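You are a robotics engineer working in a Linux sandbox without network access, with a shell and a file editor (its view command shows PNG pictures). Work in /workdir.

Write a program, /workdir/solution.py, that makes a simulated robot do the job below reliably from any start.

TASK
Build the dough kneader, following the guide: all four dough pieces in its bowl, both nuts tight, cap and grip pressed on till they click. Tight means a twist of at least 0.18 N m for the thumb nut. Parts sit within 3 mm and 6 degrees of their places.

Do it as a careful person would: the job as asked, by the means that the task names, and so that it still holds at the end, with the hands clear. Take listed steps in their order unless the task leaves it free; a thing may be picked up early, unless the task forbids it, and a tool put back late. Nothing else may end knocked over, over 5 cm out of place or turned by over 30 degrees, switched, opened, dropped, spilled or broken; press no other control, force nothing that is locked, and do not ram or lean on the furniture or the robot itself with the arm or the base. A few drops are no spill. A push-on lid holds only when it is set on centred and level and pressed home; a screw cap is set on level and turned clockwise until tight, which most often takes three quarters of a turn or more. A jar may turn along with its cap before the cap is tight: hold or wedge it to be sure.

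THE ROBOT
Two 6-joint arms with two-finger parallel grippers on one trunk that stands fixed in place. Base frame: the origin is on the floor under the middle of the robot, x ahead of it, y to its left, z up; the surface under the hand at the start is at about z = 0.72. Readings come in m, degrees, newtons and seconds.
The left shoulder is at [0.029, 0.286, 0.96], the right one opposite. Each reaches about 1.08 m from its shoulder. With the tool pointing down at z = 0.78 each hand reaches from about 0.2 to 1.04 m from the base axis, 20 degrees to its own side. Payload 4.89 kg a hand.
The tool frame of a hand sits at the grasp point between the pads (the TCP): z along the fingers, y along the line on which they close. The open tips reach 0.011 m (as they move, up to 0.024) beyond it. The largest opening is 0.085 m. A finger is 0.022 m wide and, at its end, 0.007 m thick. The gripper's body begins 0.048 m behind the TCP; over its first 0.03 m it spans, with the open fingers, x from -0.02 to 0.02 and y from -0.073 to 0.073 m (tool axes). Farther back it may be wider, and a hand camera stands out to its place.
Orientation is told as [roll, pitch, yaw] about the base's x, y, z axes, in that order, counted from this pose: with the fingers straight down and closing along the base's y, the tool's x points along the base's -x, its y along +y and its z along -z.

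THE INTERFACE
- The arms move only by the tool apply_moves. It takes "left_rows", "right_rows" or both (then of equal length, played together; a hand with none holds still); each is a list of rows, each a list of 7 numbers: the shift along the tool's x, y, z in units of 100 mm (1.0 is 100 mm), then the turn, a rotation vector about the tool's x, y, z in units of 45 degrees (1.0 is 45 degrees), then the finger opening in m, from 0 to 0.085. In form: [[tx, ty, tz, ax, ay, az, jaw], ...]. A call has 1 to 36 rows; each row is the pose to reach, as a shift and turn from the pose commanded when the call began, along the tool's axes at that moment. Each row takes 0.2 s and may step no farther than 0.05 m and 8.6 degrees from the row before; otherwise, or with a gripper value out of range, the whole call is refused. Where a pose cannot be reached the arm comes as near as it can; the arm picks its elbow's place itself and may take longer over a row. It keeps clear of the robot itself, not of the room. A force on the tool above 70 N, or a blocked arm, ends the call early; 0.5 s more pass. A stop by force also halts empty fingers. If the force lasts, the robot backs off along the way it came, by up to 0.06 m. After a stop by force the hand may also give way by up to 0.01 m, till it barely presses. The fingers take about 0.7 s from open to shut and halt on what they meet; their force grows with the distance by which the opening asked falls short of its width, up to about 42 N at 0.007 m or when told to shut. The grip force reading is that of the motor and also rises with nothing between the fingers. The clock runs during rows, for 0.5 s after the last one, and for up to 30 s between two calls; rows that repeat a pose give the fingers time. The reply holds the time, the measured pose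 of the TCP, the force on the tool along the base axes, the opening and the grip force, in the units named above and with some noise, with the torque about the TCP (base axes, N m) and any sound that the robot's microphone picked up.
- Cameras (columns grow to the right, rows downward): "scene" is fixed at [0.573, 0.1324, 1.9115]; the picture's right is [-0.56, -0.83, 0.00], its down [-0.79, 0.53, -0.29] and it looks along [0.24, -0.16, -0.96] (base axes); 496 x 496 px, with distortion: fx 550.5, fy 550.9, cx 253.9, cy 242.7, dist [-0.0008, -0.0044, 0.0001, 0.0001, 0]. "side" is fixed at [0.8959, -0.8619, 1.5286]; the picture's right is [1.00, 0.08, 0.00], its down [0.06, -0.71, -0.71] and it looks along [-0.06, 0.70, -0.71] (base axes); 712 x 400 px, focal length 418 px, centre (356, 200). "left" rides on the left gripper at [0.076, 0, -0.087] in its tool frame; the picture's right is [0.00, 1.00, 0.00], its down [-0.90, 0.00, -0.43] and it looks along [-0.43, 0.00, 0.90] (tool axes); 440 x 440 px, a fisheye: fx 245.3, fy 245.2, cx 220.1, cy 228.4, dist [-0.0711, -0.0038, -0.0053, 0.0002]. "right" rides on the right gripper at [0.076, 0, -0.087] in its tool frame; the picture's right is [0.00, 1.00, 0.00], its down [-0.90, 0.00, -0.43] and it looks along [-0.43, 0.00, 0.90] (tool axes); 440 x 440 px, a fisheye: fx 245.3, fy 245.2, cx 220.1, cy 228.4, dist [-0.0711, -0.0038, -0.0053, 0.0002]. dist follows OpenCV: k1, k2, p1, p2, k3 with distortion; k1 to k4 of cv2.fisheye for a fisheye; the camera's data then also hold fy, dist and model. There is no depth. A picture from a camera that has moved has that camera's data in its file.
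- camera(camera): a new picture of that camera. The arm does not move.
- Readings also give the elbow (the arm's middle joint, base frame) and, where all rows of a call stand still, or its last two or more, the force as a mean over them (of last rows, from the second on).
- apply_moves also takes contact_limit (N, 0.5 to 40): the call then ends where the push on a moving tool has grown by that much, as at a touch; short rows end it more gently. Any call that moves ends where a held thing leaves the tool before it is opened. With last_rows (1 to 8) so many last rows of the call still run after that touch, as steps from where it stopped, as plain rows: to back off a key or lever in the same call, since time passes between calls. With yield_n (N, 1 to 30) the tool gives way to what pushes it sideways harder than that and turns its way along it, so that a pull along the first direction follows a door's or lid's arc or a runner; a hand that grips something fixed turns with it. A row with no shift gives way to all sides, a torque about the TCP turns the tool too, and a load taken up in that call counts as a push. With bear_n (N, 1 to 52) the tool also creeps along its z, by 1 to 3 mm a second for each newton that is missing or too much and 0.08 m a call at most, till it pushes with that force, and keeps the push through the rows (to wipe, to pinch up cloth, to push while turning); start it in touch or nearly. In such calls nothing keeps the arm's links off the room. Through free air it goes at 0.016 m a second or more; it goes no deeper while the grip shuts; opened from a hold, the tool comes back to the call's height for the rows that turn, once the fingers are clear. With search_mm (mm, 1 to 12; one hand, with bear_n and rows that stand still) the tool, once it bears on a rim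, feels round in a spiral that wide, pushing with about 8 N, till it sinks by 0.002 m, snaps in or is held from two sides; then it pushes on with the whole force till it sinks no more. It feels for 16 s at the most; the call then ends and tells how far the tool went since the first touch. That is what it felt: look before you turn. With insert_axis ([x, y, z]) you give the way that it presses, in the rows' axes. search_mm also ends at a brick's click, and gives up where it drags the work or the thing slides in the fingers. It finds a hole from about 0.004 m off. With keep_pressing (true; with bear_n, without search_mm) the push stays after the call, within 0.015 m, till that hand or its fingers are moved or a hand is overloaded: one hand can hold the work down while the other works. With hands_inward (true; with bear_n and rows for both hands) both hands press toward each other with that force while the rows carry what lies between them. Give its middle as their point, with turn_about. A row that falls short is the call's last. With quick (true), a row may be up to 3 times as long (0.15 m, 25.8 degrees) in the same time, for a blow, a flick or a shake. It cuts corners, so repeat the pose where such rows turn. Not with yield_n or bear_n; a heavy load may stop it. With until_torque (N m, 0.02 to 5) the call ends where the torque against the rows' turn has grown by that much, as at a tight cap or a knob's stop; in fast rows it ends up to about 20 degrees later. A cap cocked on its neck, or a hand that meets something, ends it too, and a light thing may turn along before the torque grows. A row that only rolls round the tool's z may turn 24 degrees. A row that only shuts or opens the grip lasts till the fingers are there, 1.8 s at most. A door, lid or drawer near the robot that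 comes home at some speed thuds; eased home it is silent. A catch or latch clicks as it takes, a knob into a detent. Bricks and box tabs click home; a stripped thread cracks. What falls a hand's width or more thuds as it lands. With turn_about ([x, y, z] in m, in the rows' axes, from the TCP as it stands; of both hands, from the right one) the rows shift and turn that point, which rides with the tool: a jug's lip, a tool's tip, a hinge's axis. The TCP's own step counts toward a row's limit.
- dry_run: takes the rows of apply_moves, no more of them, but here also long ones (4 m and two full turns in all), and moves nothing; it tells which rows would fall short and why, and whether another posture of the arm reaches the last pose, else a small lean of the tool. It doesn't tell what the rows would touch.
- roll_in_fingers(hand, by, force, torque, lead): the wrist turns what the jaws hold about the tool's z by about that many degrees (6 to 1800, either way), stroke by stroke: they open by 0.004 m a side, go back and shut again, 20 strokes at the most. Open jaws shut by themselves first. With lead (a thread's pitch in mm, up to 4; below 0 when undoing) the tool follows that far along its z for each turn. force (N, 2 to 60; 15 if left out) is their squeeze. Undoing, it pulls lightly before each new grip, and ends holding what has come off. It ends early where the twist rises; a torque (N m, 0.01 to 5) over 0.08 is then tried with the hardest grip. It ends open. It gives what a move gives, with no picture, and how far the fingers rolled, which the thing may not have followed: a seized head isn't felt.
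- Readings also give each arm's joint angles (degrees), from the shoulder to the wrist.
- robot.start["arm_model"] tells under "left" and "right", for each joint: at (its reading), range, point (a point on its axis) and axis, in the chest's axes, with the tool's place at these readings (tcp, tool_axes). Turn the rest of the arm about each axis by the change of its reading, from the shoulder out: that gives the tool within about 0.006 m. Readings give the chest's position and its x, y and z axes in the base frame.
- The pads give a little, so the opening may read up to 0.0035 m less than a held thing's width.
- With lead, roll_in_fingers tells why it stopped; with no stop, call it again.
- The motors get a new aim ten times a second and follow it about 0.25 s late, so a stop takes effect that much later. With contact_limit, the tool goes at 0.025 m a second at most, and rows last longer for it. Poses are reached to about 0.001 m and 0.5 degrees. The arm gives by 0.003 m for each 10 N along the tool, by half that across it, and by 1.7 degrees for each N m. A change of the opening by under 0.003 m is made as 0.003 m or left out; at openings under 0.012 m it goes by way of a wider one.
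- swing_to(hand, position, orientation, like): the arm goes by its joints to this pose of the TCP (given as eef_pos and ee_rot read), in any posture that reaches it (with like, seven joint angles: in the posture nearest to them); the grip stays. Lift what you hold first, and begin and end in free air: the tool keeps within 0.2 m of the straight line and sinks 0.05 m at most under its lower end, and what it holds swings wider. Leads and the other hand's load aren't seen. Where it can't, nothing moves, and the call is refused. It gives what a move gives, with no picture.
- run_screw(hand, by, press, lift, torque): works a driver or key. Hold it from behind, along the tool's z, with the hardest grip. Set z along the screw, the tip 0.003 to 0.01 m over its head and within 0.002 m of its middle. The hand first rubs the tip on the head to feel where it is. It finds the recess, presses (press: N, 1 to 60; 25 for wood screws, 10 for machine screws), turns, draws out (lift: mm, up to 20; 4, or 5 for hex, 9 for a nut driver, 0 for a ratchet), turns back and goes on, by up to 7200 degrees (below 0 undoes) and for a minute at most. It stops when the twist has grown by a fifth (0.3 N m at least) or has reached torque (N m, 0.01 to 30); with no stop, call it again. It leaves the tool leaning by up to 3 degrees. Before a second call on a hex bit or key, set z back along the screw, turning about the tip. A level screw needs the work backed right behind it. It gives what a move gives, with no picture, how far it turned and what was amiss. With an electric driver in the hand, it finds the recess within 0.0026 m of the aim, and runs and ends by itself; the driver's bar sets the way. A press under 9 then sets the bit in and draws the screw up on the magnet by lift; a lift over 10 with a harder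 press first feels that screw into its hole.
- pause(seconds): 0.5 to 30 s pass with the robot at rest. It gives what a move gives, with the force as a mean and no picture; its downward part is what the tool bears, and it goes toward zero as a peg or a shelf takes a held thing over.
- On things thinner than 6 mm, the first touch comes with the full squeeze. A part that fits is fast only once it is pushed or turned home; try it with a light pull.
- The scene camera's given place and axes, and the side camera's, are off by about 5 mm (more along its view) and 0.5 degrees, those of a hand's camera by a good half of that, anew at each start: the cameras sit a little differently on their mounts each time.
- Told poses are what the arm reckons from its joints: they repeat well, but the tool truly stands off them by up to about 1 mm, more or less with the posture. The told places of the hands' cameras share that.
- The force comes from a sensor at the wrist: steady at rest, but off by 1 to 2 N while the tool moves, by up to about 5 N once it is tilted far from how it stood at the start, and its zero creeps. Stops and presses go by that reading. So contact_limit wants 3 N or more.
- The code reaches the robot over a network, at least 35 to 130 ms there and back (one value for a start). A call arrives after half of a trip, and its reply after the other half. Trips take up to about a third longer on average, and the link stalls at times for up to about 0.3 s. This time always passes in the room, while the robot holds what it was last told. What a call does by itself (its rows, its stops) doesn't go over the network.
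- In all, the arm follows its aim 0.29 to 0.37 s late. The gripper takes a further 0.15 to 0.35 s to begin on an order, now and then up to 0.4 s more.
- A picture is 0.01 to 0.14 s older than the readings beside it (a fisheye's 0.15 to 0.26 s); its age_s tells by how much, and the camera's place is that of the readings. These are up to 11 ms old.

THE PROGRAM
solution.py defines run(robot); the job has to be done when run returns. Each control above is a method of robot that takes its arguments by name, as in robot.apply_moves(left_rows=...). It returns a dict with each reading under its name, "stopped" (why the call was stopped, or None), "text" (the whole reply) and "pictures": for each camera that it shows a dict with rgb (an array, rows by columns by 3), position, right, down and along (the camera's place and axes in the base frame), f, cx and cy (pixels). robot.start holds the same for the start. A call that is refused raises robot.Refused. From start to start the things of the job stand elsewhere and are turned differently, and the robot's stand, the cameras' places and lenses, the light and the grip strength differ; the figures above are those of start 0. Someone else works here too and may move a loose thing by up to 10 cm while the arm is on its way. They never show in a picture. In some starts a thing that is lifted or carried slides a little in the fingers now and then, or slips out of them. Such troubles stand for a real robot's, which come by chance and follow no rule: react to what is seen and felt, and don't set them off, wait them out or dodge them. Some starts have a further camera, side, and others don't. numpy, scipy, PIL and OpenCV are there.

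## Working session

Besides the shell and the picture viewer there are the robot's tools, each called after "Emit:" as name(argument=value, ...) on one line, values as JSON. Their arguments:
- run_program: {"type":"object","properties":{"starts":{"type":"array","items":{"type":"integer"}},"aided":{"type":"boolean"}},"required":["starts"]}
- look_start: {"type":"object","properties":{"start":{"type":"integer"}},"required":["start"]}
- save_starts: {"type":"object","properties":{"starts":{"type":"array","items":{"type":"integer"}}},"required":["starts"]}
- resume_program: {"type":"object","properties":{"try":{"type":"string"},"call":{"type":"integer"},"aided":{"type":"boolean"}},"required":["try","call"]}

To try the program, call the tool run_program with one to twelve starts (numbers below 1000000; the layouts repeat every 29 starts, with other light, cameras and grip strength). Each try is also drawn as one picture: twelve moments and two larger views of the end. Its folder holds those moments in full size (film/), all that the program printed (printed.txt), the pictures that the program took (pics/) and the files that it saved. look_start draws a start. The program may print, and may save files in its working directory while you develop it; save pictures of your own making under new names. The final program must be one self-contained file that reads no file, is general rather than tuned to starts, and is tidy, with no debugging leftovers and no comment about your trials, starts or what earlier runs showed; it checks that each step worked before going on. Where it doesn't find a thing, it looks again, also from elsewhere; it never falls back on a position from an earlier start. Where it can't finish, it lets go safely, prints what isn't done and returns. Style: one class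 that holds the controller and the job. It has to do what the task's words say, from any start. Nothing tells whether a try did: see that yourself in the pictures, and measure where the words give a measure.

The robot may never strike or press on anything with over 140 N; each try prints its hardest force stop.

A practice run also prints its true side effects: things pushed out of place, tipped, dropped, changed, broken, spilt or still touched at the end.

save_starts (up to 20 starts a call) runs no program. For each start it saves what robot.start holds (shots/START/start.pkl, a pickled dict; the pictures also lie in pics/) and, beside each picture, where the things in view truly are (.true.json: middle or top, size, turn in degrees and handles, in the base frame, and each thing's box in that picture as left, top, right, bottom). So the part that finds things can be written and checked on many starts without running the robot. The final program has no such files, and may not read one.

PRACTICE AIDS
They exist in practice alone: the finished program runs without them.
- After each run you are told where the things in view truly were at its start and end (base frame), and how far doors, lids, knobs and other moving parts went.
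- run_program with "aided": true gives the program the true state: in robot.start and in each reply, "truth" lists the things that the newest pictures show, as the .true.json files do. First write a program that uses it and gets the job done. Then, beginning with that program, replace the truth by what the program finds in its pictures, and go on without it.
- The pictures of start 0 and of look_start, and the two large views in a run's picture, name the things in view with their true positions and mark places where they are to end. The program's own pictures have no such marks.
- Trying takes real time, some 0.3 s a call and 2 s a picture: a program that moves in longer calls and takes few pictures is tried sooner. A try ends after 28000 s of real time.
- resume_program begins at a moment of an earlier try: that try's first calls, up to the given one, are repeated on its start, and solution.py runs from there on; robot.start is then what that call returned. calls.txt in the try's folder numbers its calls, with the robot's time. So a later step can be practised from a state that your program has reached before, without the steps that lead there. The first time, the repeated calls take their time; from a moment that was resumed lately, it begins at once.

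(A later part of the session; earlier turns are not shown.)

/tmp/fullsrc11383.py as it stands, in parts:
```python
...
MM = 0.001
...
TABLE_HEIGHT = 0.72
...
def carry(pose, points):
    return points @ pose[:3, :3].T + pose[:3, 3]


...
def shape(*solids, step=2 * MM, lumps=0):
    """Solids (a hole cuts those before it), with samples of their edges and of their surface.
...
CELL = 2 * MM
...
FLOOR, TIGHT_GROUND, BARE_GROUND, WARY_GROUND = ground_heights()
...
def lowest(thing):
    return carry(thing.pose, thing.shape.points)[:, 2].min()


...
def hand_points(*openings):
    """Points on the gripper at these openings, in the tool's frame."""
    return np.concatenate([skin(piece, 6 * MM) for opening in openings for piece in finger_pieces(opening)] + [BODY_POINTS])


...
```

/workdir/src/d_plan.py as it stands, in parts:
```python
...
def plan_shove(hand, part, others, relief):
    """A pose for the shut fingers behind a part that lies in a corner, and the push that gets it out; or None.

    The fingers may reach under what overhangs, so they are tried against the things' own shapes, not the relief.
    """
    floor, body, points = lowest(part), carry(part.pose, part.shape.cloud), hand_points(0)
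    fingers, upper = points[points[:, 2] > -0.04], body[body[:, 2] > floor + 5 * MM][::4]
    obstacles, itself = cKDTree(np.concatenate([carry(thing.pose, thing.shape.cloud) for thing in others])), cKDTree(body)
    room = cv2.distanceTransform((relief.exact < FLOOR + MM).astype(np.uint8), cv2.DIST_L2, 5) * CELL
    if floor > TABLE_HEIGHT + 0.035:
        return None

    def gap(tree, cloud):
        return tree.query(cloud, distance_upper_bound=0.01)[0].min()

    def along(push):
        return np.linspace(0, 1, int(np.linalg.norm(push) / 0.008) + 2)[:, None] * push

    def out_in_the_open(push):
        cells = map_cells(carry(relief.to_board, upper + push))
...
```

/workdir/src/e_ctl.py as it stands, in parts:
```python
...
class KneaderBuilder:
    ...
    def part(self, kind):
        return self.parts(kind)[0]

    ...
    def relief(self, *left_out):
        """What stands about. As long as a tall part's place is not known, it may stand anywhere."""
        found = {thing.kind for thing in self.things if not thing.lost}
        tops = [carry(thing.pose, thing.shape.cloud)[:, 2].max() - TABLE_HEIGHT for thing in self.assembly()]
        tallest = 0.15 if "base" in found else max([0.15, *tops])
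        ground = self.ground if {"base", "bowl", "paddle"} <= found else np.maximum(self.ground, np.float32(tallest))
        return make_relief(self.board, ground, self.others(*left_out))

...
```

```bash
cd /workdir && sed -n 1,480p src/e_ctl.py
```

```text
# ---------------------------------------------------------------- the controller and the job

WIDE_OPEN = 0.085
GUIDE_ORDER = ("bowl", "paddle", "dough", "bar", "nut", "bush", "crank", "cap", "grip")
SEARCH_ORDER = ("base", "bowl", "bar", "paddle", *["dough"] * 4, "crank", "nut", "nut", "bush", "cap", "grip")
WORK_AREA = (-0.36, -0.58), (0.27, 0.58)
TABLE_AREA = (-0.39, -0.68), (0.32, 0.68)
NUT_TORQUE, THREAD_PITCH = 0.26, 1.25
NUT_OPENING = PINCHES["nut"][0].width + FINGER_PLAY
MOST_FALL = 5 * MM
MOST_SLIDE = 5 * MM
# The turn about its x that lays a part on its side, and turns about its x and y from which it falls upright.
LYING = {"paddle": 96, "bar": 90, "crank": 90, "nut": 90, "bush": 90, "cap": 90, "grip": 86}
LEANING = {"paddle": [(6, 0), (-6, 0)], "bar": [(50, 0), (-50, 0)], "crank": [(45, 0), (-45, 0), (0, 60), (0, -60), (0, -76)]}


def seating(parent, height, entry, slack, slant, aside=2.6):
    return SimpleNamespace(parent=parent, height=height * MM, entry=entry * MM, slack=slack * MM, slant=slant, aside=aside * MM)


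# The part that centres each part; in mm, its seat's height over the base's foot, from how much higher it is
# led in and how much higher it may rest before it is made fast; how far off its axis the tool may point;
# and how far beside its seat it may be seen. A nut is either on its stud or well beside it.
SEATINGS = {
    "bowl": seating("base", BOWL_SEAT, 8, 3, 30), "paddle": seating("bowl", 24, 16, 3, 30),
    "bar": seating("base", BAR_SEAT, 46, 3, 15), "nut": seating("base", 126, 12, 10, 0, aside=6),
    "bush": seating("bar", 115, 45, 3, 15), "crank": seating("bush", 136.6, 24, 4, 15),
    "cap": seating("bush", 152.5, 8, 4, 15), "grip": seating("crank", 151, 21, 7, 15),
}
FASTENED = ("nut", "cap", "grip")
LENGTHWISE = ("paddle", "bar", "crank")
FIRM = ("bowl", "paddle", "bar", "bush", "crank")


class Setback(Exception):
    """A step went wrong in a way that calls for a new look and another try."""


class KneaderBuilder:
    def __init__(self, robot):
        self.robot = robot
        self.readings = dict(robot.start)
        self.opening = {hand: WIDE_OPEN for hand in HANDS}
        self.mounts = {hand: make_mount() for hand in HANDS}
        self.parked = set()
        self.active = HANDS[0]
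        self.board = None
        self.wrong_boards = []
        self.first_views = []
        self.ground = WARY_GROUND
        self.things = [make_thing(kind, np.eye(4), lost=True) for kind in SEARCH_ORDER]
        self.held = None
        self.in_hand = np.eye(4)
        self.pinch_width = 0.0
        self.clicked = False

    # ------------------------------------------------------------ readings and plain moves

    def call(self, control, **arguments):
        try:
            reply = getattr(self.robot, control)(**arguments)
        except self.robot.Refused as refusal:
            raise Setback(f"{control} was refused: {refusal}") from refusal
        self.readings.update(reply)
        sounds = " ".join(line for line in reply["text"].splitlines() if line.startswith("heard"))
        self.clicked |= "snap" in sounds or "click" in sounds
        if "pop" in sounds:
            self.part("cap").fast = self.part("cap").done = False
        return reply

    def tool(self, hand):
        axes = Rotation.from_euler("xyz", self.readings[hand + "_ee_rot"], degrees=True).as_matrix()
        return frame(self.readings[hand + "_eef_pos"], axes) @ TOOL_DOWN

    def joints(self, hand):
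        return np.delete(self.readings[hand + "_joint angles"], 2)

    def width(self, hand):
        return self.readings[hand + "_gripper_width"]

    def push(self, hand):
        """How hard the tool is pushed upward."""
        return self.readings[hand + "_ft_force"][2]

    def finger_forces(self, hand, count):
        """The latest reading of the grip's force, which is noisy, and further ones as they are needed."""
        yield self.readings[hand + "_finger_force"]
        for _ in range(count - 1):
            yield self.call("pause", seconds=0.5)[hand + "_finger_force"]

    def follow(self, hand, poses, **options):
        """Takes the tool through these poses. Returns why it was stopped, if it was."""
        for first in range(0, len(poses), 36):
            steps = inverse(self.tool(hand)) @ np.array(poses[first:first + 36])
            rows = [[*(step[:3, 3] / 0.1), *(rotation_vector(step) / 45), self.opening[hand]] for step in steps]
            stopped = self.call("apply_moves", **{hand + "_rows": np.round(rows, 5).tolist()}, **options)["stopped"]
            if self.held:
                self.feel_hold(hand)
            if stopped:
                return stopped
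        return None

    def line(self, hand, goal, step=0.02, **options):
        start = self.tool(hand)
        way, swing = goal[:3, 3] - start[:3, 3], rotation_vector(inverse(start) @ goal)
        count = int(max(np.linalg.norm(way) / step, np.linalg.norm(swing) / 5)) + 1
        poses = [frame(k / count * way) @ start @ turn(swing, k / count) for k in range(1, count + 1)]
        return self.follow(hand, poses + [goal], **options)

    def ease(self, hand, goal, step=5 * MM):
        """A slow move that is to meet nothing."""
        if self.line(hand, goal, step, contact_limit=5):
            raise Setback("something is in the hand's way")

    def stand(self, hand, rows, **options):
        return self.follow(hand, [self.tool(hand)] * rows, **options)

    def set_fingers(self, hand, opening):
        self.opening[hand] = float(opening)
        self.stand(hand, 4)

    def holding(self, hand):
        if self.held.kind == "dough":
            return any(force > 0.25 for force in self.finger_forces(hand, 6))
        return abs(self.width(hand) - self.pinch_width) < 3.2 * MM

    def feel_hold(self, hand):
        """A part that has tumbled between the fingers counts as held, so that it is put down in a safe place."""
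        if self.held.kind != "dough" and self.width(hand) > 2 * MM and abs(self.width(hand) - self.pinch_width) > 2 * MM:
            self.pinch_width = self.width(hand)
            raise Setback(f"the {self.held.kind} has tumbled in the fingers")
        if not self.holding(hand):
            part, self.held = self.held, None
            part.pose, part.lost = self.tool(hand) @ self.in_hand, True
            raise Setback(f"the {part.kind} slipped out of the fingers")

    def picture(self, hand):
        picture = self.call("camera", camera=hand)["pictures"][hand]
        return make_view(picture, self.tool(hand), self.width(hand), self.mounts[hand])

    # ------------------------------------------------------------ travel

    def parts(self, kind):
        return [thing for thing in self.things if thing.kind == kind]

    def part(self, kind):
        return self.parts(kind)[0]

    def others(self, *left_out):
        """The things whose places are known."""
        left_out = (self.held, *left_out, *(self.assembly() if self.part("base").lost else ()))
        return [thing for thing in self.things if not thing.lost and not any(thing is other for other in left_out)]

    def assembly(self):
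        """The parts that have been put on the base."""
        return [thing for thing in self.things if thing.placed]

    def guise(self, kind):
        """The shape to seek a part by: the base shows the large parts that have been put on it."""
        return BASES[self.part("bowl").placed + self.part("bar").placed] if kind == "base" else kind

    def relief(self, *left_out):
        """What stands about. As long as a tall part's place is not known, it may stand anywhere."""
        found = {thing.kind for thing in self.things if not thing.lost}
        tops = [carry(thing.pose, thing.shape.cloud)[:, 2].max() - TABLE_HEIGHT for thing in self.assembly()]
        tallest = 0.15 if "base" in found else max([0.15, *tops])
        ground = self.ground if {"base", "bowl", "paddle"} <= found else np.maximum(self.ground, np.float32(tallest))
        return make_relief(self.board, ground, self.others(*left_out))

    def bulk(self, hand):
        """Points of the gripper and of what it holds, in the tool's frame."""
        if self.held:
            return np.concatenate([hand_points(self.width(hand)), carry(self.in_hand, self.held.shape.cloud[::3])])
        return hand_points(self.width(hand), self.opening[hand])

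    def cross(self, hand, goal):
        poses = route(hand, self.joints(hand), arm_joints(hand, goal), self.bulk(hand), self.relief())
        if poses is None:
            raise Setback("there is no free way for the arm")
        self.go_along(hand, poses)

    def go_along(self, hand, poses):
        for first in range(0, len(poses), 20):
            stopped = self.follow(hand, poses[first:first + 20] + poses[-1:] * 2 * (first + 20 >= len(poses)))
            if stopped:
                raise Setback(stopped)

    def park(self, hand):
        if hand not in self.parked:
            self.opening[hand] = WIDE_OPEN
            self.cross(hand, shift(0.45, -0.52 * arm_side(hand)[0], 1.05) @ TOOL_DOWN)
            self.parked.add(hand)

    def travel(self, hand, goal):
        """Takes the tool over whatever stands in the way to the goal, or to the nearest free air above it."""
        self.park(OTHER[hand])
        self.parked.discard(hand)
        self.active = hand
        self.cross(hand, goal)

    # ------------------------------------------------------------ looking

    def close_views(self, hand, thing, count=3, slants=(15, 30, 45)):
        """Pictures of a thing from near by, and from as different sides as the arm can reach."""
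        self.opening[hand] = WIDE_OPEN
        target, relief, rest = centre(thing), self.relief(), self.relief(thing)
        choices = []
        for farther in (0, 0.04, 0.08, 0.14):
            distance = 0.15 + 1.1 * thing.shape.radius + farther
            for choice in viewpoints(hand, target, distance, self.bulk(hand), relief, slants):
                ray = target - np.arange(thing.shape.radius, distance, 0.004)[:, None] * choice.sight
                choice.flaw = 200 * farther + 100 * (headroom(rest, rest.near, ray) < 0)
                choice.flaw += 0.04 * np.abs(choice.joints - self.joints(hand)).max()
                choices.append(choice)
            if sum(choice.flaw < 100 for choice in choices) > 40:
                break
        if not choices:
            raise Setback("there is no place to look from")
        chosen = [min(choices, key=lambda choice: choice.flaw + abs(angle_between(choice.sight, -Z) - 40) / 3)]
        while len(chosen) < count:
            chosen.append(max(choices, key=lambda choice: min(
                55, *(angle_between(choice.sight, other.sight) for other in chosen)) - choice.flaw))
        chosen.sort(key=lambda choice: choice.joints[5])
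        if abs(chosen[-1].joints[5] - self.joints(hand)[5]) < abs(chosen[0].joints[5] - self.joints(hand)[5]):
            chosen.reverse()
        views = []
        for choice in chosen:
            self.travel(hand, choice.tool)
            views.append(self.picture(hand))
        return views

    def high_views(self, stops):
        """Pictures from above of places on the board's map, given as (x, y, the side to look from)."""
        views, relief = [], self.relief()
        for hand in (OTHER[self.active], self.active):
            for x, y, side in stops:
                target, azimuth = carry(self.board.pose, np.array([x, y, 0])), heading(self.board.pose[:3, 0]) + side
                if nearer_hand(target) == hand:
                    self.opening[hand] = WIDE_OPEN
                    choices = viewpoints(hand, target, 0.31, self.bulk(hand), relief, (15, 25, 35, 45))
                    choices = choices or viewpoints(hand, target, 0.38, self.bulk(hand), relief, (15, 25, 35, 45))
                    if choices:
                        best = max(choices, key=lambda c: np.cos(np.radians(c.azimuth - azimuth)) - 1.5 * c.sight[2])
                        self.travel(hand, best.tool)
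                        views.append(self.picture(hand))
        return views

    def views_round(self, x, y, count):
        """Pictures of a place on the board's map from all sides."""
        sides = (np.arange(count) + 0.5) * 360 / count - 180
        return self.high_views([(x + 0.05 * np.cos(np.radians(a)), y + 0.05 * np.sin(np.radians(a)), a) for a in sides])

    def survey(self, twist=0):
        """Pictures of the whole work area, each place from two sides."""
        stops = []
        for column, y in enumerate(np.linspace(0.42, -0.42, 5)):
            way = 1 if column % 2 else -1
            stops += [(x, y, side * way + twist) for x, side in ((0.08, 45), (0.08, -45), (-0.18, -90), (-0.18, 120))[::way]]
        return self.high_views(stops)

    def find_parts(self):
        """Finds the board, calibrates the hands' cameras on it, and finds the parts."""
        overviews = [self.picture(name) if name in HANDS else make_view(self.call("camera", camera=name)["pictures"][name])
                     for name in self.robot.start["pictures"]]
        self.board = find_board(overviews, self.wrong_boards)
        views = self.first_views = self.survey()
        fit(self.board, views, (12, 8, 5), freedom=SLIDING)
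        for mount in self.mounts.values():
            own = [view for view in views if view.mount is mount]
            if own:
                calibrate(make_thing("board", self.board.pose), own, (8, 5, 3, 2, 1.5, 1))
        fit(self.board, views, (3, 2, 1), freedom=SLIDING)
        self.take_stock(views)
        if max(self.part("base").match, self.part("bar").match) < SURE_MATCH:
            self.reject_board()
        return True

    def reject_board(self):
        """Forgets all that was made out on something that only looked like the board."""
        self.wrong_boards.append(centre(self.board))
        self.mounts = {hand: make_mount() for hand in HANDS}
        for thing in self.things:
            thing.lost, thing.match = True, 0.0
        if len(self.wrong_boards) > 2:
            raise LookupError("the work board is not to be found")
        raise Setback("there is no kneader where the work board seemed to be")

    def take_stock(self, views):
        """Searches the pictures for all parts that lie loose."""
        mosaic = make_mosaic(self.board, views, *WORK_AREA)
        for thing in self.things:
            thing.lost |= not (thing.placed or thing.done)
        for kind in dict.fromkeys(SEARCH_ORDER):
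            missing = [thing for thing in self.parts(kind) if thing.lost]
            finds = search(mosaic, self.guise(kind), self.others(), len(missing) + 6) if missing else []
            for thing, find in zip(missing, finds):
                self.note_pose(thing, find.pose)
                thing.match, thing.lost = find.match, False

    def note_pose(self, thing, pose):
        """The base takes its parts along. It looks the same when turned half round."""
        if thing.kind == "base":
            pose = pose @ turn(Z, 180 * (pose[:3, 0] @ thing.pose[:3, 0] < 0))
            for part in self.assembly():
                part.pose = pose @ inverse(thing.pose) @ part.pose
        thing.pose = pose

    def measure_assembly(self, hand, views, doubtful=None):
        """Measures the base and its parts as this hand sees them, first as one body. Tells whether it is there.

        That body is fitted both from where it stood and as if it had slid on the board.
        """
        base = self.part("base")
        firm = [thing for thing in self.assembly() if thing.kind in FIRM and thing is not doubtful]
        rest = self.others(base, *firm)
        still, slid = ([double(thing) for thing in (base, *firm)] for _ in range(2))
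        fit(slid[0], views, (12, 8, 5, 3), rest, SLIDING, riders=slid[1:])
        for first, *riders in (still, slid):
            fit(first, views, (5, 3, 2), rest, give=(0.003, 0.005), riders=riders)
        seen = slid[0] if slid[0].match > still[0].match + 0.02 else still[0]
        base.match = seen.match
        if seen.match < LEAST_MATCH:
            return False
        self.note_pose(base, seen.pose)
        base.hand = hand
        for thing in (base, *firm):
            give = (0.001, 0.003 if thing is base else 0.03)
            seen = fit(double(thing), views, (2, 1.5, 1), self.others(thing), give=give)
            if seen.match > LEAST_MATCH:
                thing.pose = seen.pose
        return True

    def follow_assembly(self, hand, views, doubtful=None):
        if not self.measure_assembly(hand, views, doubtful):
            self.part("base").lost = True
            raise Setback("the base is not where it was")

    def inspect(self, hand, thing):
        """Measures a thing from near by. Tells whether it is there; where the fingers missed it, that takes more."""
        if thing.placed and thing.kind == "dough":
            return self.count_dough(hand, thing)
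        views, others, unmoved = self.close_views(hand, thing), self.others(thing), double(thing)
        if thing.kind == "base" and self.assembly():
            return self.measure_assembly(hand, views)
        if thing.placed:
            self.follow_assembly(hand, views, thing)
            seen = best_fit([double(thing), unmoved, make_thing(thing.kind, self.nearest_seat(thing))], views, others)
        else:
            seen = find_loose(thing, self.board, views, others)
        twins = [centre(other) for other in others if other.kind == thing.kind]
        thing.match = 0 if count_near(seen, twins) else seen.match - 0.07 * count_near(seen, thing.missed)
        if thing.match < thing.least_match:
            return False
        if seen.match > 0.45 and thing.kind != "dough" and not thing.placed:
            calibrate(seen, views, (1.5, 1), others)
        self.note_pose(thing, settled(seen, thing.placed))
        thing.hand = hand
        return True

    def count_dough(self, hand, newest):
        """Looks into the bowl, and tells whether this piece is there besides those put in before."""
        bowl = self.part("bowl")
        views = self.close_views(hand, bowl, slants=(5, 15))
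        self.follow_assembly(hand, views)
        pieces = [piece for piece in self.parts("dough") if piece.done] + [newest]
        self.follow_paddle(views, pieces)
        guesses = [make_thing("dough", bowl.pose @ turn(Z, yaw) @ shift(0.039, 0, 0.004)) for yaw in range(0, 360, 20)]
        finds = [fit(guess, views, (7, 4, 3), self.others(*pieces), np.eye(6)[:, :3]) for guess in guesses]
        finds = [find for find in finds if find.match > (0.4 if newest.placed else 0.5)]
        finds = distinct(sorted(finds, key=lambda find: -find.score), 0.034)
        if len(finds) < len(pieces):
            return False
        for piece, find in zip(pieces, finds):
            piece.pose, piece.hand, piece.placed, piece.lost = find.pose, hand, True, False
        return True

    def follow_paddle(self, views, pieces):
        """Measures how far the dough has turned the paddle."""
        paddle = self.part("paddle")
        guesses = [make_thing("paddle", paddle.pose @ turn(Z, yaw)) for yaw in range(-40, 41, 8)]
        finds = [fit(guess, views, (4, 2, 1), self.others(paddle, *pieces), np.eye(6)[:, [5]]) for guess in guesses]
        paddle.pose = max(finds, key=lambda find: find.score).pose

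    def locate(self, thing):
        """Measures a thing where it should be, else looks round that place, on the base, and then everywhere.

        A faint outline is only taken for the thing once no clear one has turned up.
        """
        hand = thing.hand if thing.placed and thing.hand and thing.kind not in FASTENED else nearer_hand(centre(thing))
        if not thing.lost and self.inspect(hand, thing):
            return
        was_placed, thing.lost, thing.placed = thing.placed, True, False
        if was_placed and self.find_on_base(thing):
            return
        x, y = np.clip(carry(inverse(self.board.pose), centre(thing))[:2], (-0.25, -0.47), (0.12, 0.47))
        looks = []
        for twist, least in ((None, SURE_MATCH), (0, SURE_MATCH), (30, thing.least_match), (-50, FAINT_MATCH)):
            if twist is None:
                views, area = self.views_round(x, y, 4), ((x - 0.19, y - 0.19), (x + 0.19, y + 0.19))
            else:
                views, area = self.survey(twist), TABLE_AREA
            mosaic, earlier = (make_mosaic(self.board, pictures, *area) for pictures in (views, self.first_views))
            finds = search(mosaic, self.guise(thing.kind), self.others(), 12, earlier)
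            in_vain = thing.missed + [place for place, match in looks if match < least]
            thing.least_match = min(thing.least_match, least)
            for find in sorted(finds, key=lambda find: -find.rating * 0.3 ** count_near(find, in_vain))[:3]:
                if self.confirm(nearer_hand(centre(find)), thing, find.pose, least=least):
                    return
                looks.append((centre(find), thing.match))
            if self.find_on_base(thing):
                return
        raise LookupError(f"the {thing.kind} is not to be found")

    def find_on_base(self, thing):
        """Tells whether a part that was on its way to its place has dropped into it, or onto what stands there."""
        base = self.part("base")
        if base.lost or thing is not self.next_part() or not any(twin.tried for twin in self.parts(thing.kind)):
            return False
        hand = nearer_hand(centre(base))
        if thing.kind == "dough":
            return self.count_dough(hand, thing)
        seated = distinct([make_thing(thing.kind, seat) for seat in self.seats(thing)], 0.01)
        if any(self.confirm(hand, thing, guess.pose @ shift(0, 0, SEATINGS[thing.kind].slack / 2), True) for guess in seated):
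            return True
        views, known = self.views_round(*carry(inverse(self.board.pose), centre(base))[:2], 6), self.others()
        relief = make_relief(self.board, FLOOR, known)
        find = max((search_upon(guess, views, known, relief) for guess in seated), key=lambda find: find.score)
        return find.match > FAINT_MATCH and self.confirm(hand, thing, find.pose, least=SURE_MATCH)

    def confirm(self, hand, thing, pose, placed=False, least=0):
        """Tells whether a lost thing is seen in this pose from near by."""
        self.note_pose(thing, pose)
        thing.lost, thing.placed = False, placed
        if not self.inspect(hand, thing) or thing.match < least:
            thing.lost, thing.placed = True, False
        return not thing.lost

    def glance(self, view, thing, riders=(), covers=()):
        """Makes sure by a single picture that the thing, with its riders, is still in its place.

        Such an alarm is not raised twice running, since the thing has then just been measured anew.
        """
        seen = fit(double(thing), [view], (4, 2), (*covers, *self.others(thing, *riders)), SLIDING,
                   riders=map(double, riders))
        moved = seen.match < 0.78 * thing.least_match or np.linalg.norm(centre(seen) - centre(thing)) > 4.5 * MM
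        thing.alarmed = moved and not thing.alarmed
        if thing.alarmed:
            thing.hand = None
            raise Setback(f"the {thing.kind} seems to have moved")

    def check_hold(self, hand, at_base=False):
        """Sees whether the part has slid or swung between the pads, and whether the base has stayed where it was."""
        views, tool = [self.picture(hand)], self.tool(hand)
        if self.held.kind != "dough":
            slid = find_slid(make_thing(self.held.kind, tool @ self.in_hand), tool, views)
            if slid:
                self.in_hand = inverse(tool) @ slid.pose
        if at_base:
            firm = [thing for thing in self.assembly() if thing.kind in FIRM]
            self.glance(views[0], self.part("base"), firm, [make_thing(self.held.kind, tool @ self.in_hand)])

    # ------------------------------------------------------------ where the parts belong

    def seats(self, part):
        """The poses in which the part sits in its place."""
        base, rule = self.part("base").pose, SEATINGS[part.kind]
        parent = inverse(base) @ self.part(rule.parent).pose
        spots, yaws = [parent[:3, 3]], YAWS
        if part.kind == "nut":
            taken = [carry(inverse(base), centre(nut))[0] for nut in self.others(part) if nut.kind == "nut" and nut.placed]
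            spots = [x * MM * X for x in (-POST_X, POST_X) if not any(x * other > 0 for other in taken)]
        elif part.kind == "grip":
            spots = [carry(parent, np.array([CRANK_PIN_X, 0, 30]) * MM)]
        elif part.kind in ("paddle", "bar"):
            yaws = (0, 180)
        elif part.kind == "crank":
            square = self.off_line((part if part.placed else self.part("paddle")).pose)
            yaws = (square, square + 180)
```

```bash
cd /workdir && sed -n 480,961p src/e_ctl.py
```

```text
            yaws = (square, square + 180)
        return np.array([base @ shift(x, y, rule.height) @ turn(Z, yaw) for x, y, _ in spots for yaw in yaws])

    def off_line(self, pose):
        """By how much a pose is turned against the line of the base's posts."""
        return (heading((inverse(self.part("base").pose) @ pose)[:3, 0]) + 90) % 180 - 90

    def nearest_seat(self, part):
        return min(self.seats(part), key=lambda seat: np.linalg.norm(carry(seat, part.shape.centre) - centre(part)))

    def misfit(self, part):
        """By how much the part lies beside its seat and above it, and leans against it."""
        error = inverse(self.nearest_seat(part)) @ part.pose
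        return np.hypot(*error[:2, 3]), error[2, 3], lean(error)

    def in_place(self, part):
        """Whether the part is seen on its seat. One that was felt or heard to take is allowed more for the seeing."""
        if part.kind == "dough":
            x, y, z = carry(inverse(self.part("bowl").pose), centre(part))
            return part.placed and np.hypot(x, y) < 0.065 and 0 < z < 0.07
        if part.kind in LENGTHWISE and abs(self.off_line(part.pose)) > 4.5:
            return False
        beside, above, askew = np.array(self.misfit(part)) / (2 if part.fast or part.stuck else 1)
        rule = SEATINGS[part.kind]
        return beside < rule.aside and abs(above) < rule.slack and askew < (5 if part.kind in ("paddle", "bar") else 10)

    def plan_fitting(self, hand, part, relief):
        """A grasp that brings the part straight to its place, or None."""
        if part.kind == "dough":
            return self.plan_dough(hand, part, relief)
        seats, rule = self.seats(part), SEATINGS[part.kind]
        pins = (seats @ [CRANK_PIN_X * MM, 0, 0, 1])[:, :3]
        costs = -100 * reach_to(OTHER[nearer_hand(centre(self.part("base")))], pins) if part.kind == "crank" else 0
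        return choose_transfer(hand, part, relief, seats, costs, rule.slant, rise=rule.entry + 0.012)

    def plan_dough(self, hand, dough, relief):
        """A grasp of the dough, and the lowest pose to let it go in over a free quarter of the bowl."""
        transfer = choose_transfer(hand, dough, relief, dough.pose[None], most_gap=np.inf)
        if not transfer:
            return None
        paddle = aligned(self.part("paddle").pose, Z)
        there = [centre(other) for other in self.others(dough) if other.kind == "dough" and other.placed]
        quarters = [paddle @ turn(Z, yaw) @ shift(0.04, 0, 0.017) for yaw in (45, 135, 225, 315)]
        quarters.sort(key=lambda quarter: -min([1] + [np.linalg.norm(quarter[:3, 3] - other) for other in there]))
        leans = [turn(Z, way) @ turn(Y, tilt) @ turn(Z, yaw) for tilt in (0, 10, 20, 30)
                 for way in ((-60, -30, 0, 30, 60) if tilt else (0,)) for yaw in YAWS]
        pinched = frame(-carry(inverse(transfer.grasp), dough.shape.centre))
        tools = np.array([quarter @ swing @ TOOL_DOWN @ pinched for quarter in quarters[:4 - len(there)] for swing in leans])
        room = working_room(transfer.width)
        lifts = np.array([LEAST_GAP - headroom(relief, relief.near, carry(tool, room)) for tool in tools]).clip(0)
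        tools[:, 2, 3] += lifts
        costs = awkwardness(hand, tools, 0.08) + np.where(lifts > 0.045, np.inf, lifts / (4 * MM))
        if np.isinf(costs.min()):
            return None
        transfer.goal = tools[costs.argmin()] @ inverse(transfer.grasp)
        return transfer

    def plan_staging(self, hand, part, relief):
        """A grasp that brings the part to a free spot near the hand that is to fit it, or None.

        It is stood upright if that can be, else laid so that it can be stood up next, else left as it lies.
        """
        taker = nearer_hand(centre(self.part("base")))
        spots = free_spots(relief, part, hand, taker)
        if not spots:
            return None

        def bring(mover, thing, rests, suits=None):
            goals = np.concatenate([laid_out(spots, rest) for rest in rests])
            costs = np.repeat([lean(rest) / 8 + rank for rest in rests for rank in range(len(spots))], len(YAWS))
            return choose_transfer(mover, thing, relief, goals, costs, most_gap=MOST_FALL, suits=suits)

        def stand_up(mover, thing):
            leans = LEANING.get(part.kind, []) if lean(thing.pose) > 45 else []
            return bring(mover, thing, [resting(part.kind, *turns, 0) for turns in [(0, 0), *leans]])

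        transfer = stand_up(hand, part)
        if not transfer and part.kind in LYING:
            rest = resting(part.kind, LYING[part.kind], 0, 0)
            lying = laid_out(spots, rest)
            can_stand_up = functools.cache(lambda index: stand_up(taker, make_thing(part.kind, lying[index])))
            spins = (0, 45, 90, 135) if part.kind in ROUND else (0, 180)
            transfer = bring(hand, part, [lowered(make_thing(part.kind, rest @ turn(Z, spin))) for spin in spins],
                             lambda index: can_stand_up(index % len(lying)))
        return transfer or bring(hand, part, [lowered(part)])

    # ------------------------------------------------------------ handling

    def approach(self, hand, thing, goal):
        """Goes to a pose close to a thing, with a last look to see that it still lies there."""
        self.travel(hand, goal)
        self.glance(self.picture(hand), thing)
        self.ease(hand, goal)

    def pick(self, hand, part, transfer):
        grasp, goal, self.pinch_width = transfer.grasp, part.pose @ transfer.grasp, transfer.width
        self.opening[hand] = transfer.width + FINGER_PLAY
        before = goal @ shift(0, 0, -standoff(part.kind, grasp, transfer.width))
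        part.tried.append(goal)
        self.approach(hand, part, before)
        unladen, was_placed, was_fast = self.push(hand), part.placed, part.fast
        self.ease(hand, goal @ shift(0, 0, -2 * MM), 4 * MM)
        self.line(hand, goal, MM, contact_limit=3)
        if part.kind == "dough":
            self.squeeze_softly(hand)
        else:
            self.set_fingers(hand, 0)
        self.in_hand = inverse(self.tool(hand)) @ part.pose
        self.in_hand[1, 3] = inverse(grasp)[1, 3]
        self.held, part.placed, part.fast, part.stuck = part, False, False, False
        if not self.holding(hand):
            self.held = None
            part.missed.append(centre(part))
            self.set_fingers(hand, transfer.width + FINGER_PLAY)
            self.line(hand, before, 0.01)
            raise Setback(f"the fingers missed the {part.kind}")
        self.pinch_width, gripped = self.width(hand), self.tool(hand)
        stopped = self.line(hand, shift(0, 0, 0.015) @ gripped, 5 * MM, contact_limit=20)
        if stopped or (part.kind in FASTENED and unladen - self.push(hand) > 4):
            self.line(hand, gripped, 3 * MM, contact_limit=30)
            self.let_go(hand, was_placed)
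            part.fast, part.stuck = was_fast, was_placed and part.kind in FASTENED
            raise Setback(f"the {part.kind} does not come loose")

    def shove(self, hand, part):
        """Pushes a part that cannot be gripped where it lies out into the open."""
        plan = not part.placed and plan_shove(hand, part, self.others(part), self.relief(part))
        if not plan:
            raise Setback(f"there is no way to take hold of the {part.kind}")
        self.opening[hand] = 0.0
        self.approach(hand, part, plan.tool @ shift(0, 0, -SHOVE_STANDOFF))
        self.ease(hand, plan.tool, 4 * MM)
        self.line(hand, frame(plan.push) @ plan.tool, 4 * MM, contact_limit=4)
        self.line(hand, self.tool(hand) @ shift(0, 0, -SHOVE_STANDOFF), 0.007)
        part.pose, part.lost = frame(plan.push) @ part.pose, True

    def squeeze_softly(self, hand):
        """Closes the fingers just into the dough, each time in one go: in small steps they would overshoot."""
        wide = self.opening[hand]
        for opening in np.arange(38.2, 31, -0.9):
            if self.opening[hand] != wide:
                self.set_fingers(hand, wide)
            self.set_fingers(hand, opening * MM)
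            if np.mean(list(self.finger_forces(hand, 4))) > 0.65:
                break

    def tool_for(self, pose):
        return pose @ inverse(self.in_hand)

    def let_go(self, hand, placed):
        part, self.held = self.held, None
        part.pose, part.placed, part.hand = self.tool(hand) @ self.in_hand, placed, hand
        self.set_fingers(hand, self.pinch_width + FINGER_PLAY)
        back = min(standoff(part.kind, inverse(self.in_hand), self.pinch_width), 0.035)
        self.line(hand, self.tool(hand) @ shift(0, 0, -back), 0.007)

    def set_down(self, hand, goal, placed=False):
        self.travel(hand, self.tool_for(shift(0, 0, 0.02) @ goal))
        self.check_hold(hand, at_base=placed)
        self.ease(hand, self.tool_for(shift(0, 0, 0.02) @ goal))
        if not self.line(hand, self.tool_for(shift(0, 0, 4 * MM) @ goal), 3 * MM, contact_limit=4):
            self.line(hand, self.tool_for(goal), MM, contact_limit=3)
        self.let_go(hand, placed)

    def bear_down(self, hand, force, **options):
        axis = self.tool(hand)[:3, :3].T @ -self.part("base").pose[:3, 2]
        self.stand(hand, 12, bear_n=force, insert_axis=np.round(axis, 4).tolist(), **options)

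    def insert(self, hand, seat):
        """Lowers the held part onto its seat, and feels for the way in where it stops short."""
        part, rule = self.held, SEATINGS[self.held.kind]

        def over(height):
            return self.tool_for(seat @ shift(0, 0, height))

        def height():
            return (inverse(seat) @ self.tool(hand) @ self.in_hand)[2, 3]

        self.travel(hand, over(rule.entry + 0.015))
        self.check_hold(hand, at_base=True)
        self.ease(hand, over(rule.entry + 0.015))
        self.clicked = False
        if not self.line(hand, over(rule.entry + 0.004), 3 * MM, contact_limit=4):
            self.line(hand, over(-3 * MM), 1.5 * MM, contact_limit=4)
        if height() > rule.slack and part.kind != "nut":
            self.check_hold(hand)
        for allowance in (0, MOST_SLIDE, MOST_SLIDE):
            if height() > rule.slack + allowance:
                self.bear_down(hand, 8, search_mm=4)
        if height() > rule.slack + MOST_SLIDE:
            self.line(hand, over(rule.entry + 0.015), 4 * MM, contact_limit=15)
            raise Setback(f"the {part.kind} does not go onto its seat")
        if part.kind == "nut":
            self.held, part.placed, part.hand = None, True, hand
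            self.tighten(hand, part, seat)
            return
        if part.kind == "cap" and not self.clicked:
            self.bear_down(hand, 26)
        self.relieve(hand)
        if part.kind == "crank":
            self.align_crank(hand)
        self.let_go(hand, placed=True)
        part.fast = self.clicked

    def align_crank(self, hand):
        """Turns the held crank to lie along the bar, and at first beyond that, since the paddle lags by its play."""
        crank, paddle = self.tool(hand) @ self.in_hand, self.part("paddle")
        back = -self.off_line(crank)
        if abs(back) > 1:
            for angle in (back + 4 * np.sign(back), back):
                self.line(hand, self.tool_for(crank @ turn(Z, angle)), MM, contact_limit=8)
            paddle.pose = paddle.pose @ turn(Z, -self.off_line(paddle.pose))

    def relieve(self, hand):
        """Takes the push off whatever the tool bears on."""
        if self.push(hand) > 4:
            self.line(hand, shift(0, 0, (self.push(hand) - 2) * 0.55 * MM) @ self.tool(hand), 2 * MM)

    def tighten(self, hand, nut, seat):
        """Turns the nut between the fingers till it takes the torque."""
        for _ in range(5):
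            stopped = self.call("roll_in_fingers", hand=hand, by=720, lead=THREAD_PITCH, torque=NUT_TORQUE)["stopped"]
            nut.fast = "torque" in (stopped or "")
            nut.pose = self.tool(hand) @ self.in_hand
            if stopped or (inverse(seat) @ nut.pose)[2, 3] < -1.5 * MM:
                break
        self.set_fingers(hand, NUT_OPENING)
        self.line(hand, self.tool(hand) @ shift(0, 0, -0.025), 0.007)

    def poses_over(self, hand, part, height):
        """Upright tool poses whose fingertips are at this height on the part's axis, the handiest first."""
        seat, opening = frame(part.pose[:3, 3], self.part("base").pose[:3, :3]), self.opening[hand]
        tools = np.array([seat @ turn(Z, yaw) @ shift(0, 0, height + fingertip(opening)) @ TOOL_DOWN for yaw in YAWS])
        relief, points = self.relief(part), hand_points(opening)
        lifts = np.array([lift_needed(hand, tool, points, relief) for tool in tools])
        costs = awkwardness(hand, tools, 0.02) + lifts / MM
        if np.isinf(costs.min()):
            raise Setback(f"the {part.kind} is out of reach")
        return tools[np.argsort(costs)[:np.isfinite(costs).sum()]]

    def come_down(self, hand, goal):
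        self.travel(hand, goal @ shift(0, 0, -0.02))
        self.ease(hand, goal @ shift(0, 0, -0.02))
        self.ease(hand, goal, 3 * MM)

    def behind_crank(self):
        return unit(flat(-self.part("crank").pose[:3, 0]))

    def plan_steadying(self, hand, tools):
        """One of these poses for this hand, and a way for the other to hold the cap down meanwhile, if there is one."""
        helper, cap, relief = OTHER[hand], self.part("cap"), self.relief()
        self.park(helper)
        presses = press_aslant(helper, carry(cap.pose, top_of(cap) * Z) + 3 * MM * self.behind_crank(), relief)
        for tool in tools:
            ends = arm_joints(hand, np.array([tool @ shift(0, 0, -0.02), tool @ shift(0, 0, 0.01)]))
            arm = np.concatenate([arm_hull(hand, joints, hand_points(0)) for joints in ends])
            way = reach_past(helper, self.joints(helper), presses, arm, relief)
            if way:
                return tool, way
        return tools[0], None

    @contextlib.contextmanager
    def steadying(self, hand, way):
        """Holds the cap down with this hand's shut fingers, since a push on the crank's end would pry it off.

        That push also leans the shaft over as far as its play allows, so it is drawn upright afterwards.
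        """
        self.opening[hand] = 0.0
        self.parked.discard(hand)
        self.go_along(hand, way.poses)
        try:
            self.ease(hand, way.before)
            self.ease(hand, way.over)
            self.line(hand, shift(0, 0, -6 * MM) @ way.touch, 1.5 * MM, contact_limit=4)
            self.bear_down(hand, 45, keep_pressing=True)
            yield
            self.line(hand, frame(2 * MM * self.behind_crank()) @ self.tool(hand), 0.5 * MM)
        finally:
            self.relieve(hand)
            self.line(hand, way.over, 3 * MM)
            self.line(hand, way.before, 0.01)
            self.go_along(hand, way.poses[::-1])
            self.parked.add(hand)

    def press_home(self, hand, part):
        """Presses on the part with the shut fingers till it clicks, or has borne more than such a fit ever takes."""
        self.opening[hand] = 0.0
        tools = self.poses_over(hand, part, top_of(part) + 3 * MM)
        goal, way = self.plan_steadying(hand, tools) if part.kind == "grip" else (tools[0], None)
        self.come_down(hand, goal)
        with self.steadying(OTHER[hand], way) if way else contextlib.nullcontext():
            self.clicked = False
            self.line(hand, goal @ shift(0, 0, 8 * MM), MM, contact_limit=4)
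            for force in (16, 21, 26, 31, 37, 44, 52):
                if not self.clicked:
                    self.bear_down(hand, force)
            part.fast = self.clicked or self.push(hand) > 46
            self.relieve(hand)
            self.line(hand, goal @ shift(0, 0, -0.015), 4 * MM)
            part.fast |= self.clicked

    def fasten(self, hand, part):
        """Makes a part fast that rests on its seat. A nut that has jammed on its way down is backed off first."""
        if part.kind == "nut":
            self.opening[hand] = NUT_OPENING
            goal = self.poses_over(hand, part, 5 * MM)[0]
            self.come_down(hand, goal)
            self.in_hand = inverse(goal) @ part.pose
            if part.fast:
                self.call("roll_in_fingers", hand=hand, by=-720, lead=-THREAD_PITCH)
            self.tighten(hand, part, self.seats(part)[0])
        else:
            self.press_home(hand, part)

    def recover(self):
        """After a setback, puts what the hand still holds back where it was taken from, or else straight down."""
        hand = self.active
        for _ in range(3):
            with contextlib.suppress(Setback):
                if self.held:
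                    self.set_down(hand, self.held.pose)
        if self.held:
            part, self.held = self.held, None
            self.line(hand, shift(0, 0, -0.3) @ self.tool(hand), 5 * MM, contact_limit=4)
            self.held, part.lost = part, True
            self.let_go(hand, placed=False)

    # ------------------------------------------------------------ the steps of the guide

    def plan_pull(self, hand, base, near, far):
        """The shift of the base's far post that brings its stud into reach and sweeps aside the least."""
        pulls = []
        for way in (turn(Z, yaw)[:3, 0] for yaw in range(0, 360, 10)):
            for length in np.arange(0.01, 0.12, 0.005):
                if stud_within_reach(hand, far + length * way, 0.022):
                    swing = heading(far + length * way - near) - heading(far - near)
                    swept = [make_thing("base", frame(far + share * length * way) @ turn(Z, share * angle) @ frame(-far) @ base.pose)
                             for share in (0.4, 0.8, 1.1) for angle in (0, (swing + 180) % 360 - 180)]
                    taken = widened(make_relief(self.board, FLOOR, swept).exact - FLOOR, 0.012) > 0
                    in_way = [thing for thing in self.others(base) if taken[footprint(self.board, thing)].any()]
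                    cost = length + 2 * sum(thing.shape.radius for thing in in_way)
                    pulls.append(SimpleNamespace(post=far, way=length * way, swept=swept, in_way=in_way, cost=cost))
                    break
        if not pulls:
            raise Setback("the base is out of reach")
        return min(pulls, key=lambda pull: pull.cost)

    def pull_base(self, hand, base, pull):
        """Pinches a post near its foot, takes the weight off it and draws the base along by it."""
        opening = self.opening[hand] = 0.046
        room, relief, rest = working_room(opening - FINGER_PLAY), self.relief(), self.relief(base)
        tools = np.array([frame(pull.post + 0.05 * Z) @ turn(Z, way) @ turn(Y, 45) @ turn(Z, yaw) @ TOOL_DOWN @ shift(0, 0, -7 * MM)
                          for way in YAWS for yaw in (0, 180)])
        lifts = np.array([max(lift_needed(hand, tool, room, relief), lift_needed(hand, frame(pull.way) @ tool, room, rest))
                          for tool in tools])
        costs = awkwardness(hand, tools) + np.where(lifts > 0.04, np.inf, lifts / (5 * MM))
        if np.isinf(costs.min()):
            raise Setback("there is no way to take hold of the base")
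        tool = shift(0, 0, lifts[costs.argmin()]) @ tools[costs.argmin()]
        self.approach(hand, base, tool @ shift(0, 0, -0.05))
        self.ease(hand, tool, 4 * MM)
        self.set_fingers(hand, 0)
        if abs(self.width(hand) - 2 * POST_RADIUS * MM) < 3.2 * MM:
            self.line(hand, frame(3 * MM * Z) @ tool, MM, contact_limit=20)
            self.line(hand, frame(3 * MM * Z + pull.way) @ tool, 3 * MM, contact_limit=25)
            self.line(hand, shift(0, 0, tool[2, 3] - self.tool(hand)[2, 3]) @ self.tool(hand), MM)
        self.set_fingers(hand, opening)
        self.line(hand, self.tool(hand) @ shift(0, 0, -0.05), 0.007)
        base.pose, base.lost = frame(pull.way / 2) @ base.pose, True

    def set_up_base(self):
        """Works toward a base whose studs an upright hand can reach. Tells whether it can."""
        base = self.part("base")
        self.locate(base)
        hand = base.hand
        near, far = sorted(carry(base.pose, np.outer((-POST_X, POST_X), MM * X)), key=lambda post: reach_to(hand, post))
        base.done = bool(self.assembly()) or stud_within_reach(hand, far, 0.012)
        if base.done:
            return True
        self.find_lost()
        pull = self.plan_pull(hand, base, near, far)
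        for part in pull.in_way:
            self.locate(part)
            relief, crowded = self.relief(part), make_relief(self.board, self.ground, self.others(part) + pull.swept)
            goals = laid_out(free_spots(crowded, part, part.hand, hand), lowered(part))
            transfer = choose_transfer(part.hand, part, relief, goals, most_gap=MOST_FALL)
            if not transfer:
                raise Setback(f"the {part.kind} lies in the way of the base")
            self.pick(part.hand, part, transfer)
            self.set_down(part.hand, transfer.goal)
        self.pull_base(hand, base, pull)
        return False

    def find_lost(self):
        for thing in self.things:
            if thing.lost:
                self.locate(thing)

    def next_part(self):
        return next((part for kind in GUIDE_ORDER for part in self.parts(kind) if not part.done), None)

    def advance(self, part):
        """Looks at the part and brings it one step nearer to its place. Tells whether it is done."""
        base, self.ground = self.part("base"), WARY_GROUND
        if (base.lost or not base.done) and not self.set_up_base():
            return False
        self.locate(part)
        hand = part.hand
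        if self.in_place(part):
            part.placed = True
            part.done = part.kind not in FASTENED or part.fast
            if part.kind == "nut" and self.misfit(part)[1] > 2.5 * MM:
                part.done = False
            if not part.done:
                self.fasten(hand, part)
                return False
            return True
        if (part.fast or part.stuck) and not part.doubted:
            part.doubted = base.lost = True
            raise Setback(f"the {part.kind} is not seen where it was felt to take")
        self.find_lost()
        for self.ground in (WARY_GROUND, BARE_GROUND, TIGHT_GROUND):
            fitting = self.plan_fitting(hand, part, self.relief(part))
            if fitting and base.hand != hand:
                self.follow_assembly(hand, self.close_views(hand, base))
                fitting = self.plan_fitting(hand, part, self.relief(part))
            transfer = fitting or self.plan_staging(hand, part, self.relief(part))
            if transfer:
                break
        else:
            self.ground = BARE_GROUND
            self.shove(hand, part)
            return False
        self.pick(hand, part, transfer)
        if fitting and part.kind != "dough":
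            self.insert(hand, transfer.goal)
        else:
            self.set_down(hand, transfer.goal, placed=bool(fitting))
        return False

    def persist(self, step, *arguments):
        """Repeats a step till it tells that it is done. Where setbacks pile up, all loose parts are sought anew."""
        troubles, stale = ["it does not come to an end"], False
        for _ in range(14):
            try:
                self.recover()
                if stale and self.board:
                    stale = False
                    self.take_stock(self.survey())
                if step(*arguments):
                    return
            except Setback as setback:
                print(f"Setback: {setback}.")
                troubles.append(setback)
                stale = len(troubles) % 3 == 0
        raise Setback(troubles[-1])

    def withdraw(self):
        """Puts down what the hand still holds, and takes both hands clear."""
        with contextlib.suppress(Setback):
            self.recover()
        for hand in (self.active, OTHER[self.active]):
            with contextlib.suppress(Setback):
                self.park(hand)

    def run(self):
        try:
            self.persist(self.find_parts)
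            self.persist(self.set_up_base)
            while part := self.next_part():
                self.persist(self.advance, part)
            print("The kneader is built.")
        except Exception as trouble:
            left = [part.kind for kind in ("base", *GUIDE_ORDER) for part in self.parts(kind) if not part.done]
            print(f"Not done: {', '.join(left)} ({trouble}).")
        finally:
            if self.board:
                self.withdraw()


def run(robot):
    KneaderBuilder(robot).run()
```

```bash
cd /workdir && python - <<'E'
import re
p='src/d_plan.py'; s=open(p).read()
old='''    floor, body, points = lowest(part), carry(part.pose, part.shape.cloud), hand_points(0)
    fingers, upper = points[points[:, 2] > -0.04], body[body[:, 2] > floor + 5 * MM][::4]
    obstacles, itself = cKDTree(np.concatenate([carry(thing.pose, thing.shape.cloud) for thing in others])), cKDTree(body)
    room = cv2.distanceTransform((relief.exact < FLOOR + MM).astype(np.uint8), cv2.DIST_L2, 5) * CELL
    if floor > TABLE_HEIGHT + 0.035:
        return None
'''
new='''    floor, body, points = lowest(part), carry(part.pose, part.shape.cloud), hand_points(0)
    if floor > TABLE_HEIGHT + 0.035:
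        return None
    fingers, upper = points[points[:, 2] > -0.04], body[body[:, 2] > floor + 5 * MM][::4]
    obstacles, itself = cKDTree(np.concatenate([carry(thing.pose, thing.shape.cloud) for thing in others])), cKDTree(body)
    room = cv2.distanceTransform((relief.exact < FLOOR + MM).astype(np.uint8), cv2.DIST_L2, 5) * CELL
'''
assert old in s; open(p,'w').write(s.replace(old,new))
E
ls runs | tail -14; sed -n 820,870p runs/051_start343/calls.txt; cat runs/051_start343/printed.txt; cat /tmp/mc2.py; cat tools/full.py; ls runs/051_start343
```

```text
049_start323
050_start323
051_start334
051_start335
051_start336
051_start337
051_start338
051_start339
051_start340
051_start341
051_start342
051_start343
051_start344
051_start345
820 2191.1 s apply_moves
821 2191.2 s camera
822 2194.1 s apply_moves
823 2194.2 s camera
824 2198.9 s apply_moves
825 2201.3 s apply_moves
826 2201.4 s camera
827 2206.1 s apply_moves
828 2209.4 s apply_moves
829 2209.4 s camera
830 2214.2 s apply_moves
831 2216.6 s apply_moves
832 2216.6 s camera
833 2219.4 s apply_moves
834 2219.4 s camera
835 2222.9 s apply_moves
836 2223.0 s camera
837 2229.4 s apply_moves
838 2229.4 s camera
839 2234.3 s apply_moves
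840 2235.8 s apply_moves
841 2235.8 s camera
842 2238.1 s apply_moves
843 2238.1 s camera
844 2246.5 s apply_moves
845 2246.5 s camera
846 2248.8 s apply_moves
847 2248.9 s camera
848 2251.4 s apply_moves
849 2251.4 s camera
850 2260.5 s apply_moves
851 2260.6 s camera
852 2265.7 s apply_moves
853 2265.7 s camera
854 2270.4 s apply_moves
855 2272.1 s apply_moves
856 2272.1 s camera
857 2283.7 s apply_moves
858 2285.1 s apply_moves
859 2289.4 s apply_moves
860 2289.4 s camera
861 2294.2 s apply_moves
862 2296.6 s apply_moves
863 2296.6 s camera
864 2299.4 s apply_moves
865 2299.4 s camera
866 2302.9 s apply_moves
867 2303.0 s camera
868 2306.7 s apply_moves
869 2306.8 s camera
870 2310.3 s apply_moves
Setback: the paddle does not go onto its seat.
Setback: the bush slipped out of the fingers.
Setback: the grip slipped out of the fingers.
Setback: the grip slipped out of the fingers.
Setback: there is no way to take hold of the grip.
Setback: there is no way to take hold of the grip.
Setback: there is no way to take hold of the grip.
Setback: there is no way to take hold of the grip.
Setback: there is no way to take hold of the grip.
Setback: there is no way to take hold of the grip.
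Setback: there is no way to take hold of the grip.
Setback: there is no way to take hold of the grip.
Setback: there is no way to take hold of the grip.
Setback: there is no way to take hold of the grip.
Not done: grip (there is no way to take hold of the grip).
import sys; sys.path.insert(0,'/tmp')
import mc; from mc import *
mc.PLATE=0.0179
def one(a):
    b,part,u=case(*a); b.ground=BARE_GROUND; t=time.time()
    p=plan_shove(part.hand,part,b.others(part),b.relief(part))
    return a[1],p and (round(np.linalg.norm(p.push)*1000),round(angle_between(p.tool[:3,2],-Z))),round(time.time()-t)
if __name__=='__main__':
    with Pool(2) as P:
        for kind,plate,seeds in (('grip',False,[6,9,17]),('cap',False,[6,7,8,9,14,15,16,19,24,27]),('bush',False,[1,14]),('nut',False,[1,9,14,21]),('grip',True,[0,1,2,5,6,7,8,9]),('cap',True,[0,1,2,3,5,6,7,8]),('bush',True,[0,1,3,4,6,9])):
            print(kind,plate,P.map(one,[(kind,s,plate) for s in seeds]),flush=True)
import sys,pickle,json,glob,time,numpy as np,cv2
sys.path.insert(0,'/workdir/tools')
from mont import montage
import os
src=''.join(open(f).read() for f in sorted(glob.glob('/workdir/src/*.py')))
name=f'fullsrc{os.getpid()}'
open(f'/tmp/{name}.py','w').write(src); sys.path.insert(0,'/tmp')
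exec(f'from {name} import *')
M=sys.modules[name]
import atexit; atexit.register(lambda: os.remove(f'/tmp/{name}.py'))
def tool_of(r,h): return frame(r[h+'_eef_pos'],Rotation.from_euler('xyz',r[h+'_ee_rot'],degrees=True).as_matrix())@TOOL_DOWN
def draw(view,things,scale=2,box=None,others=True):
    im=cv2.resize(view.image.clip(0,255).astype(np.uint8)[:,:,::-1],None,fx=scale,fy=scale,interpolation=cv2.INTER_CUBIC)
    for t in things:
        sh=outline(t,camera_pose(view)[:3,3],[o for o in things if o is not t and o.kind!='board'] if others else ())
        if len(sh)==0: continue
        px=project(view,carry(t.pose,t.shape.points[sh])); px=px[in_picture(view,px)]
        for p in (px+.5)*scale-.5: 
            im[int(round(p[1])),int(round(p[0]))]=(0,255,0)
            if scale<=2: im[int(round(p[1]))+1,int(round(p[0]))]=(0,255,0)
    if box is not None:
        c=(project(view,box[0])*scale).astype(int); r=box[1]
        im=cv2.copyMakeBorder(im,r,r,r,r,0); c=np.clip(c,0,440*scale); im=im[c[1]:c[1]+2*r,c[0]:c[0]+2*r]
    return im
calls.txt
film
film.png
pics
printed.txt
solution.py
```

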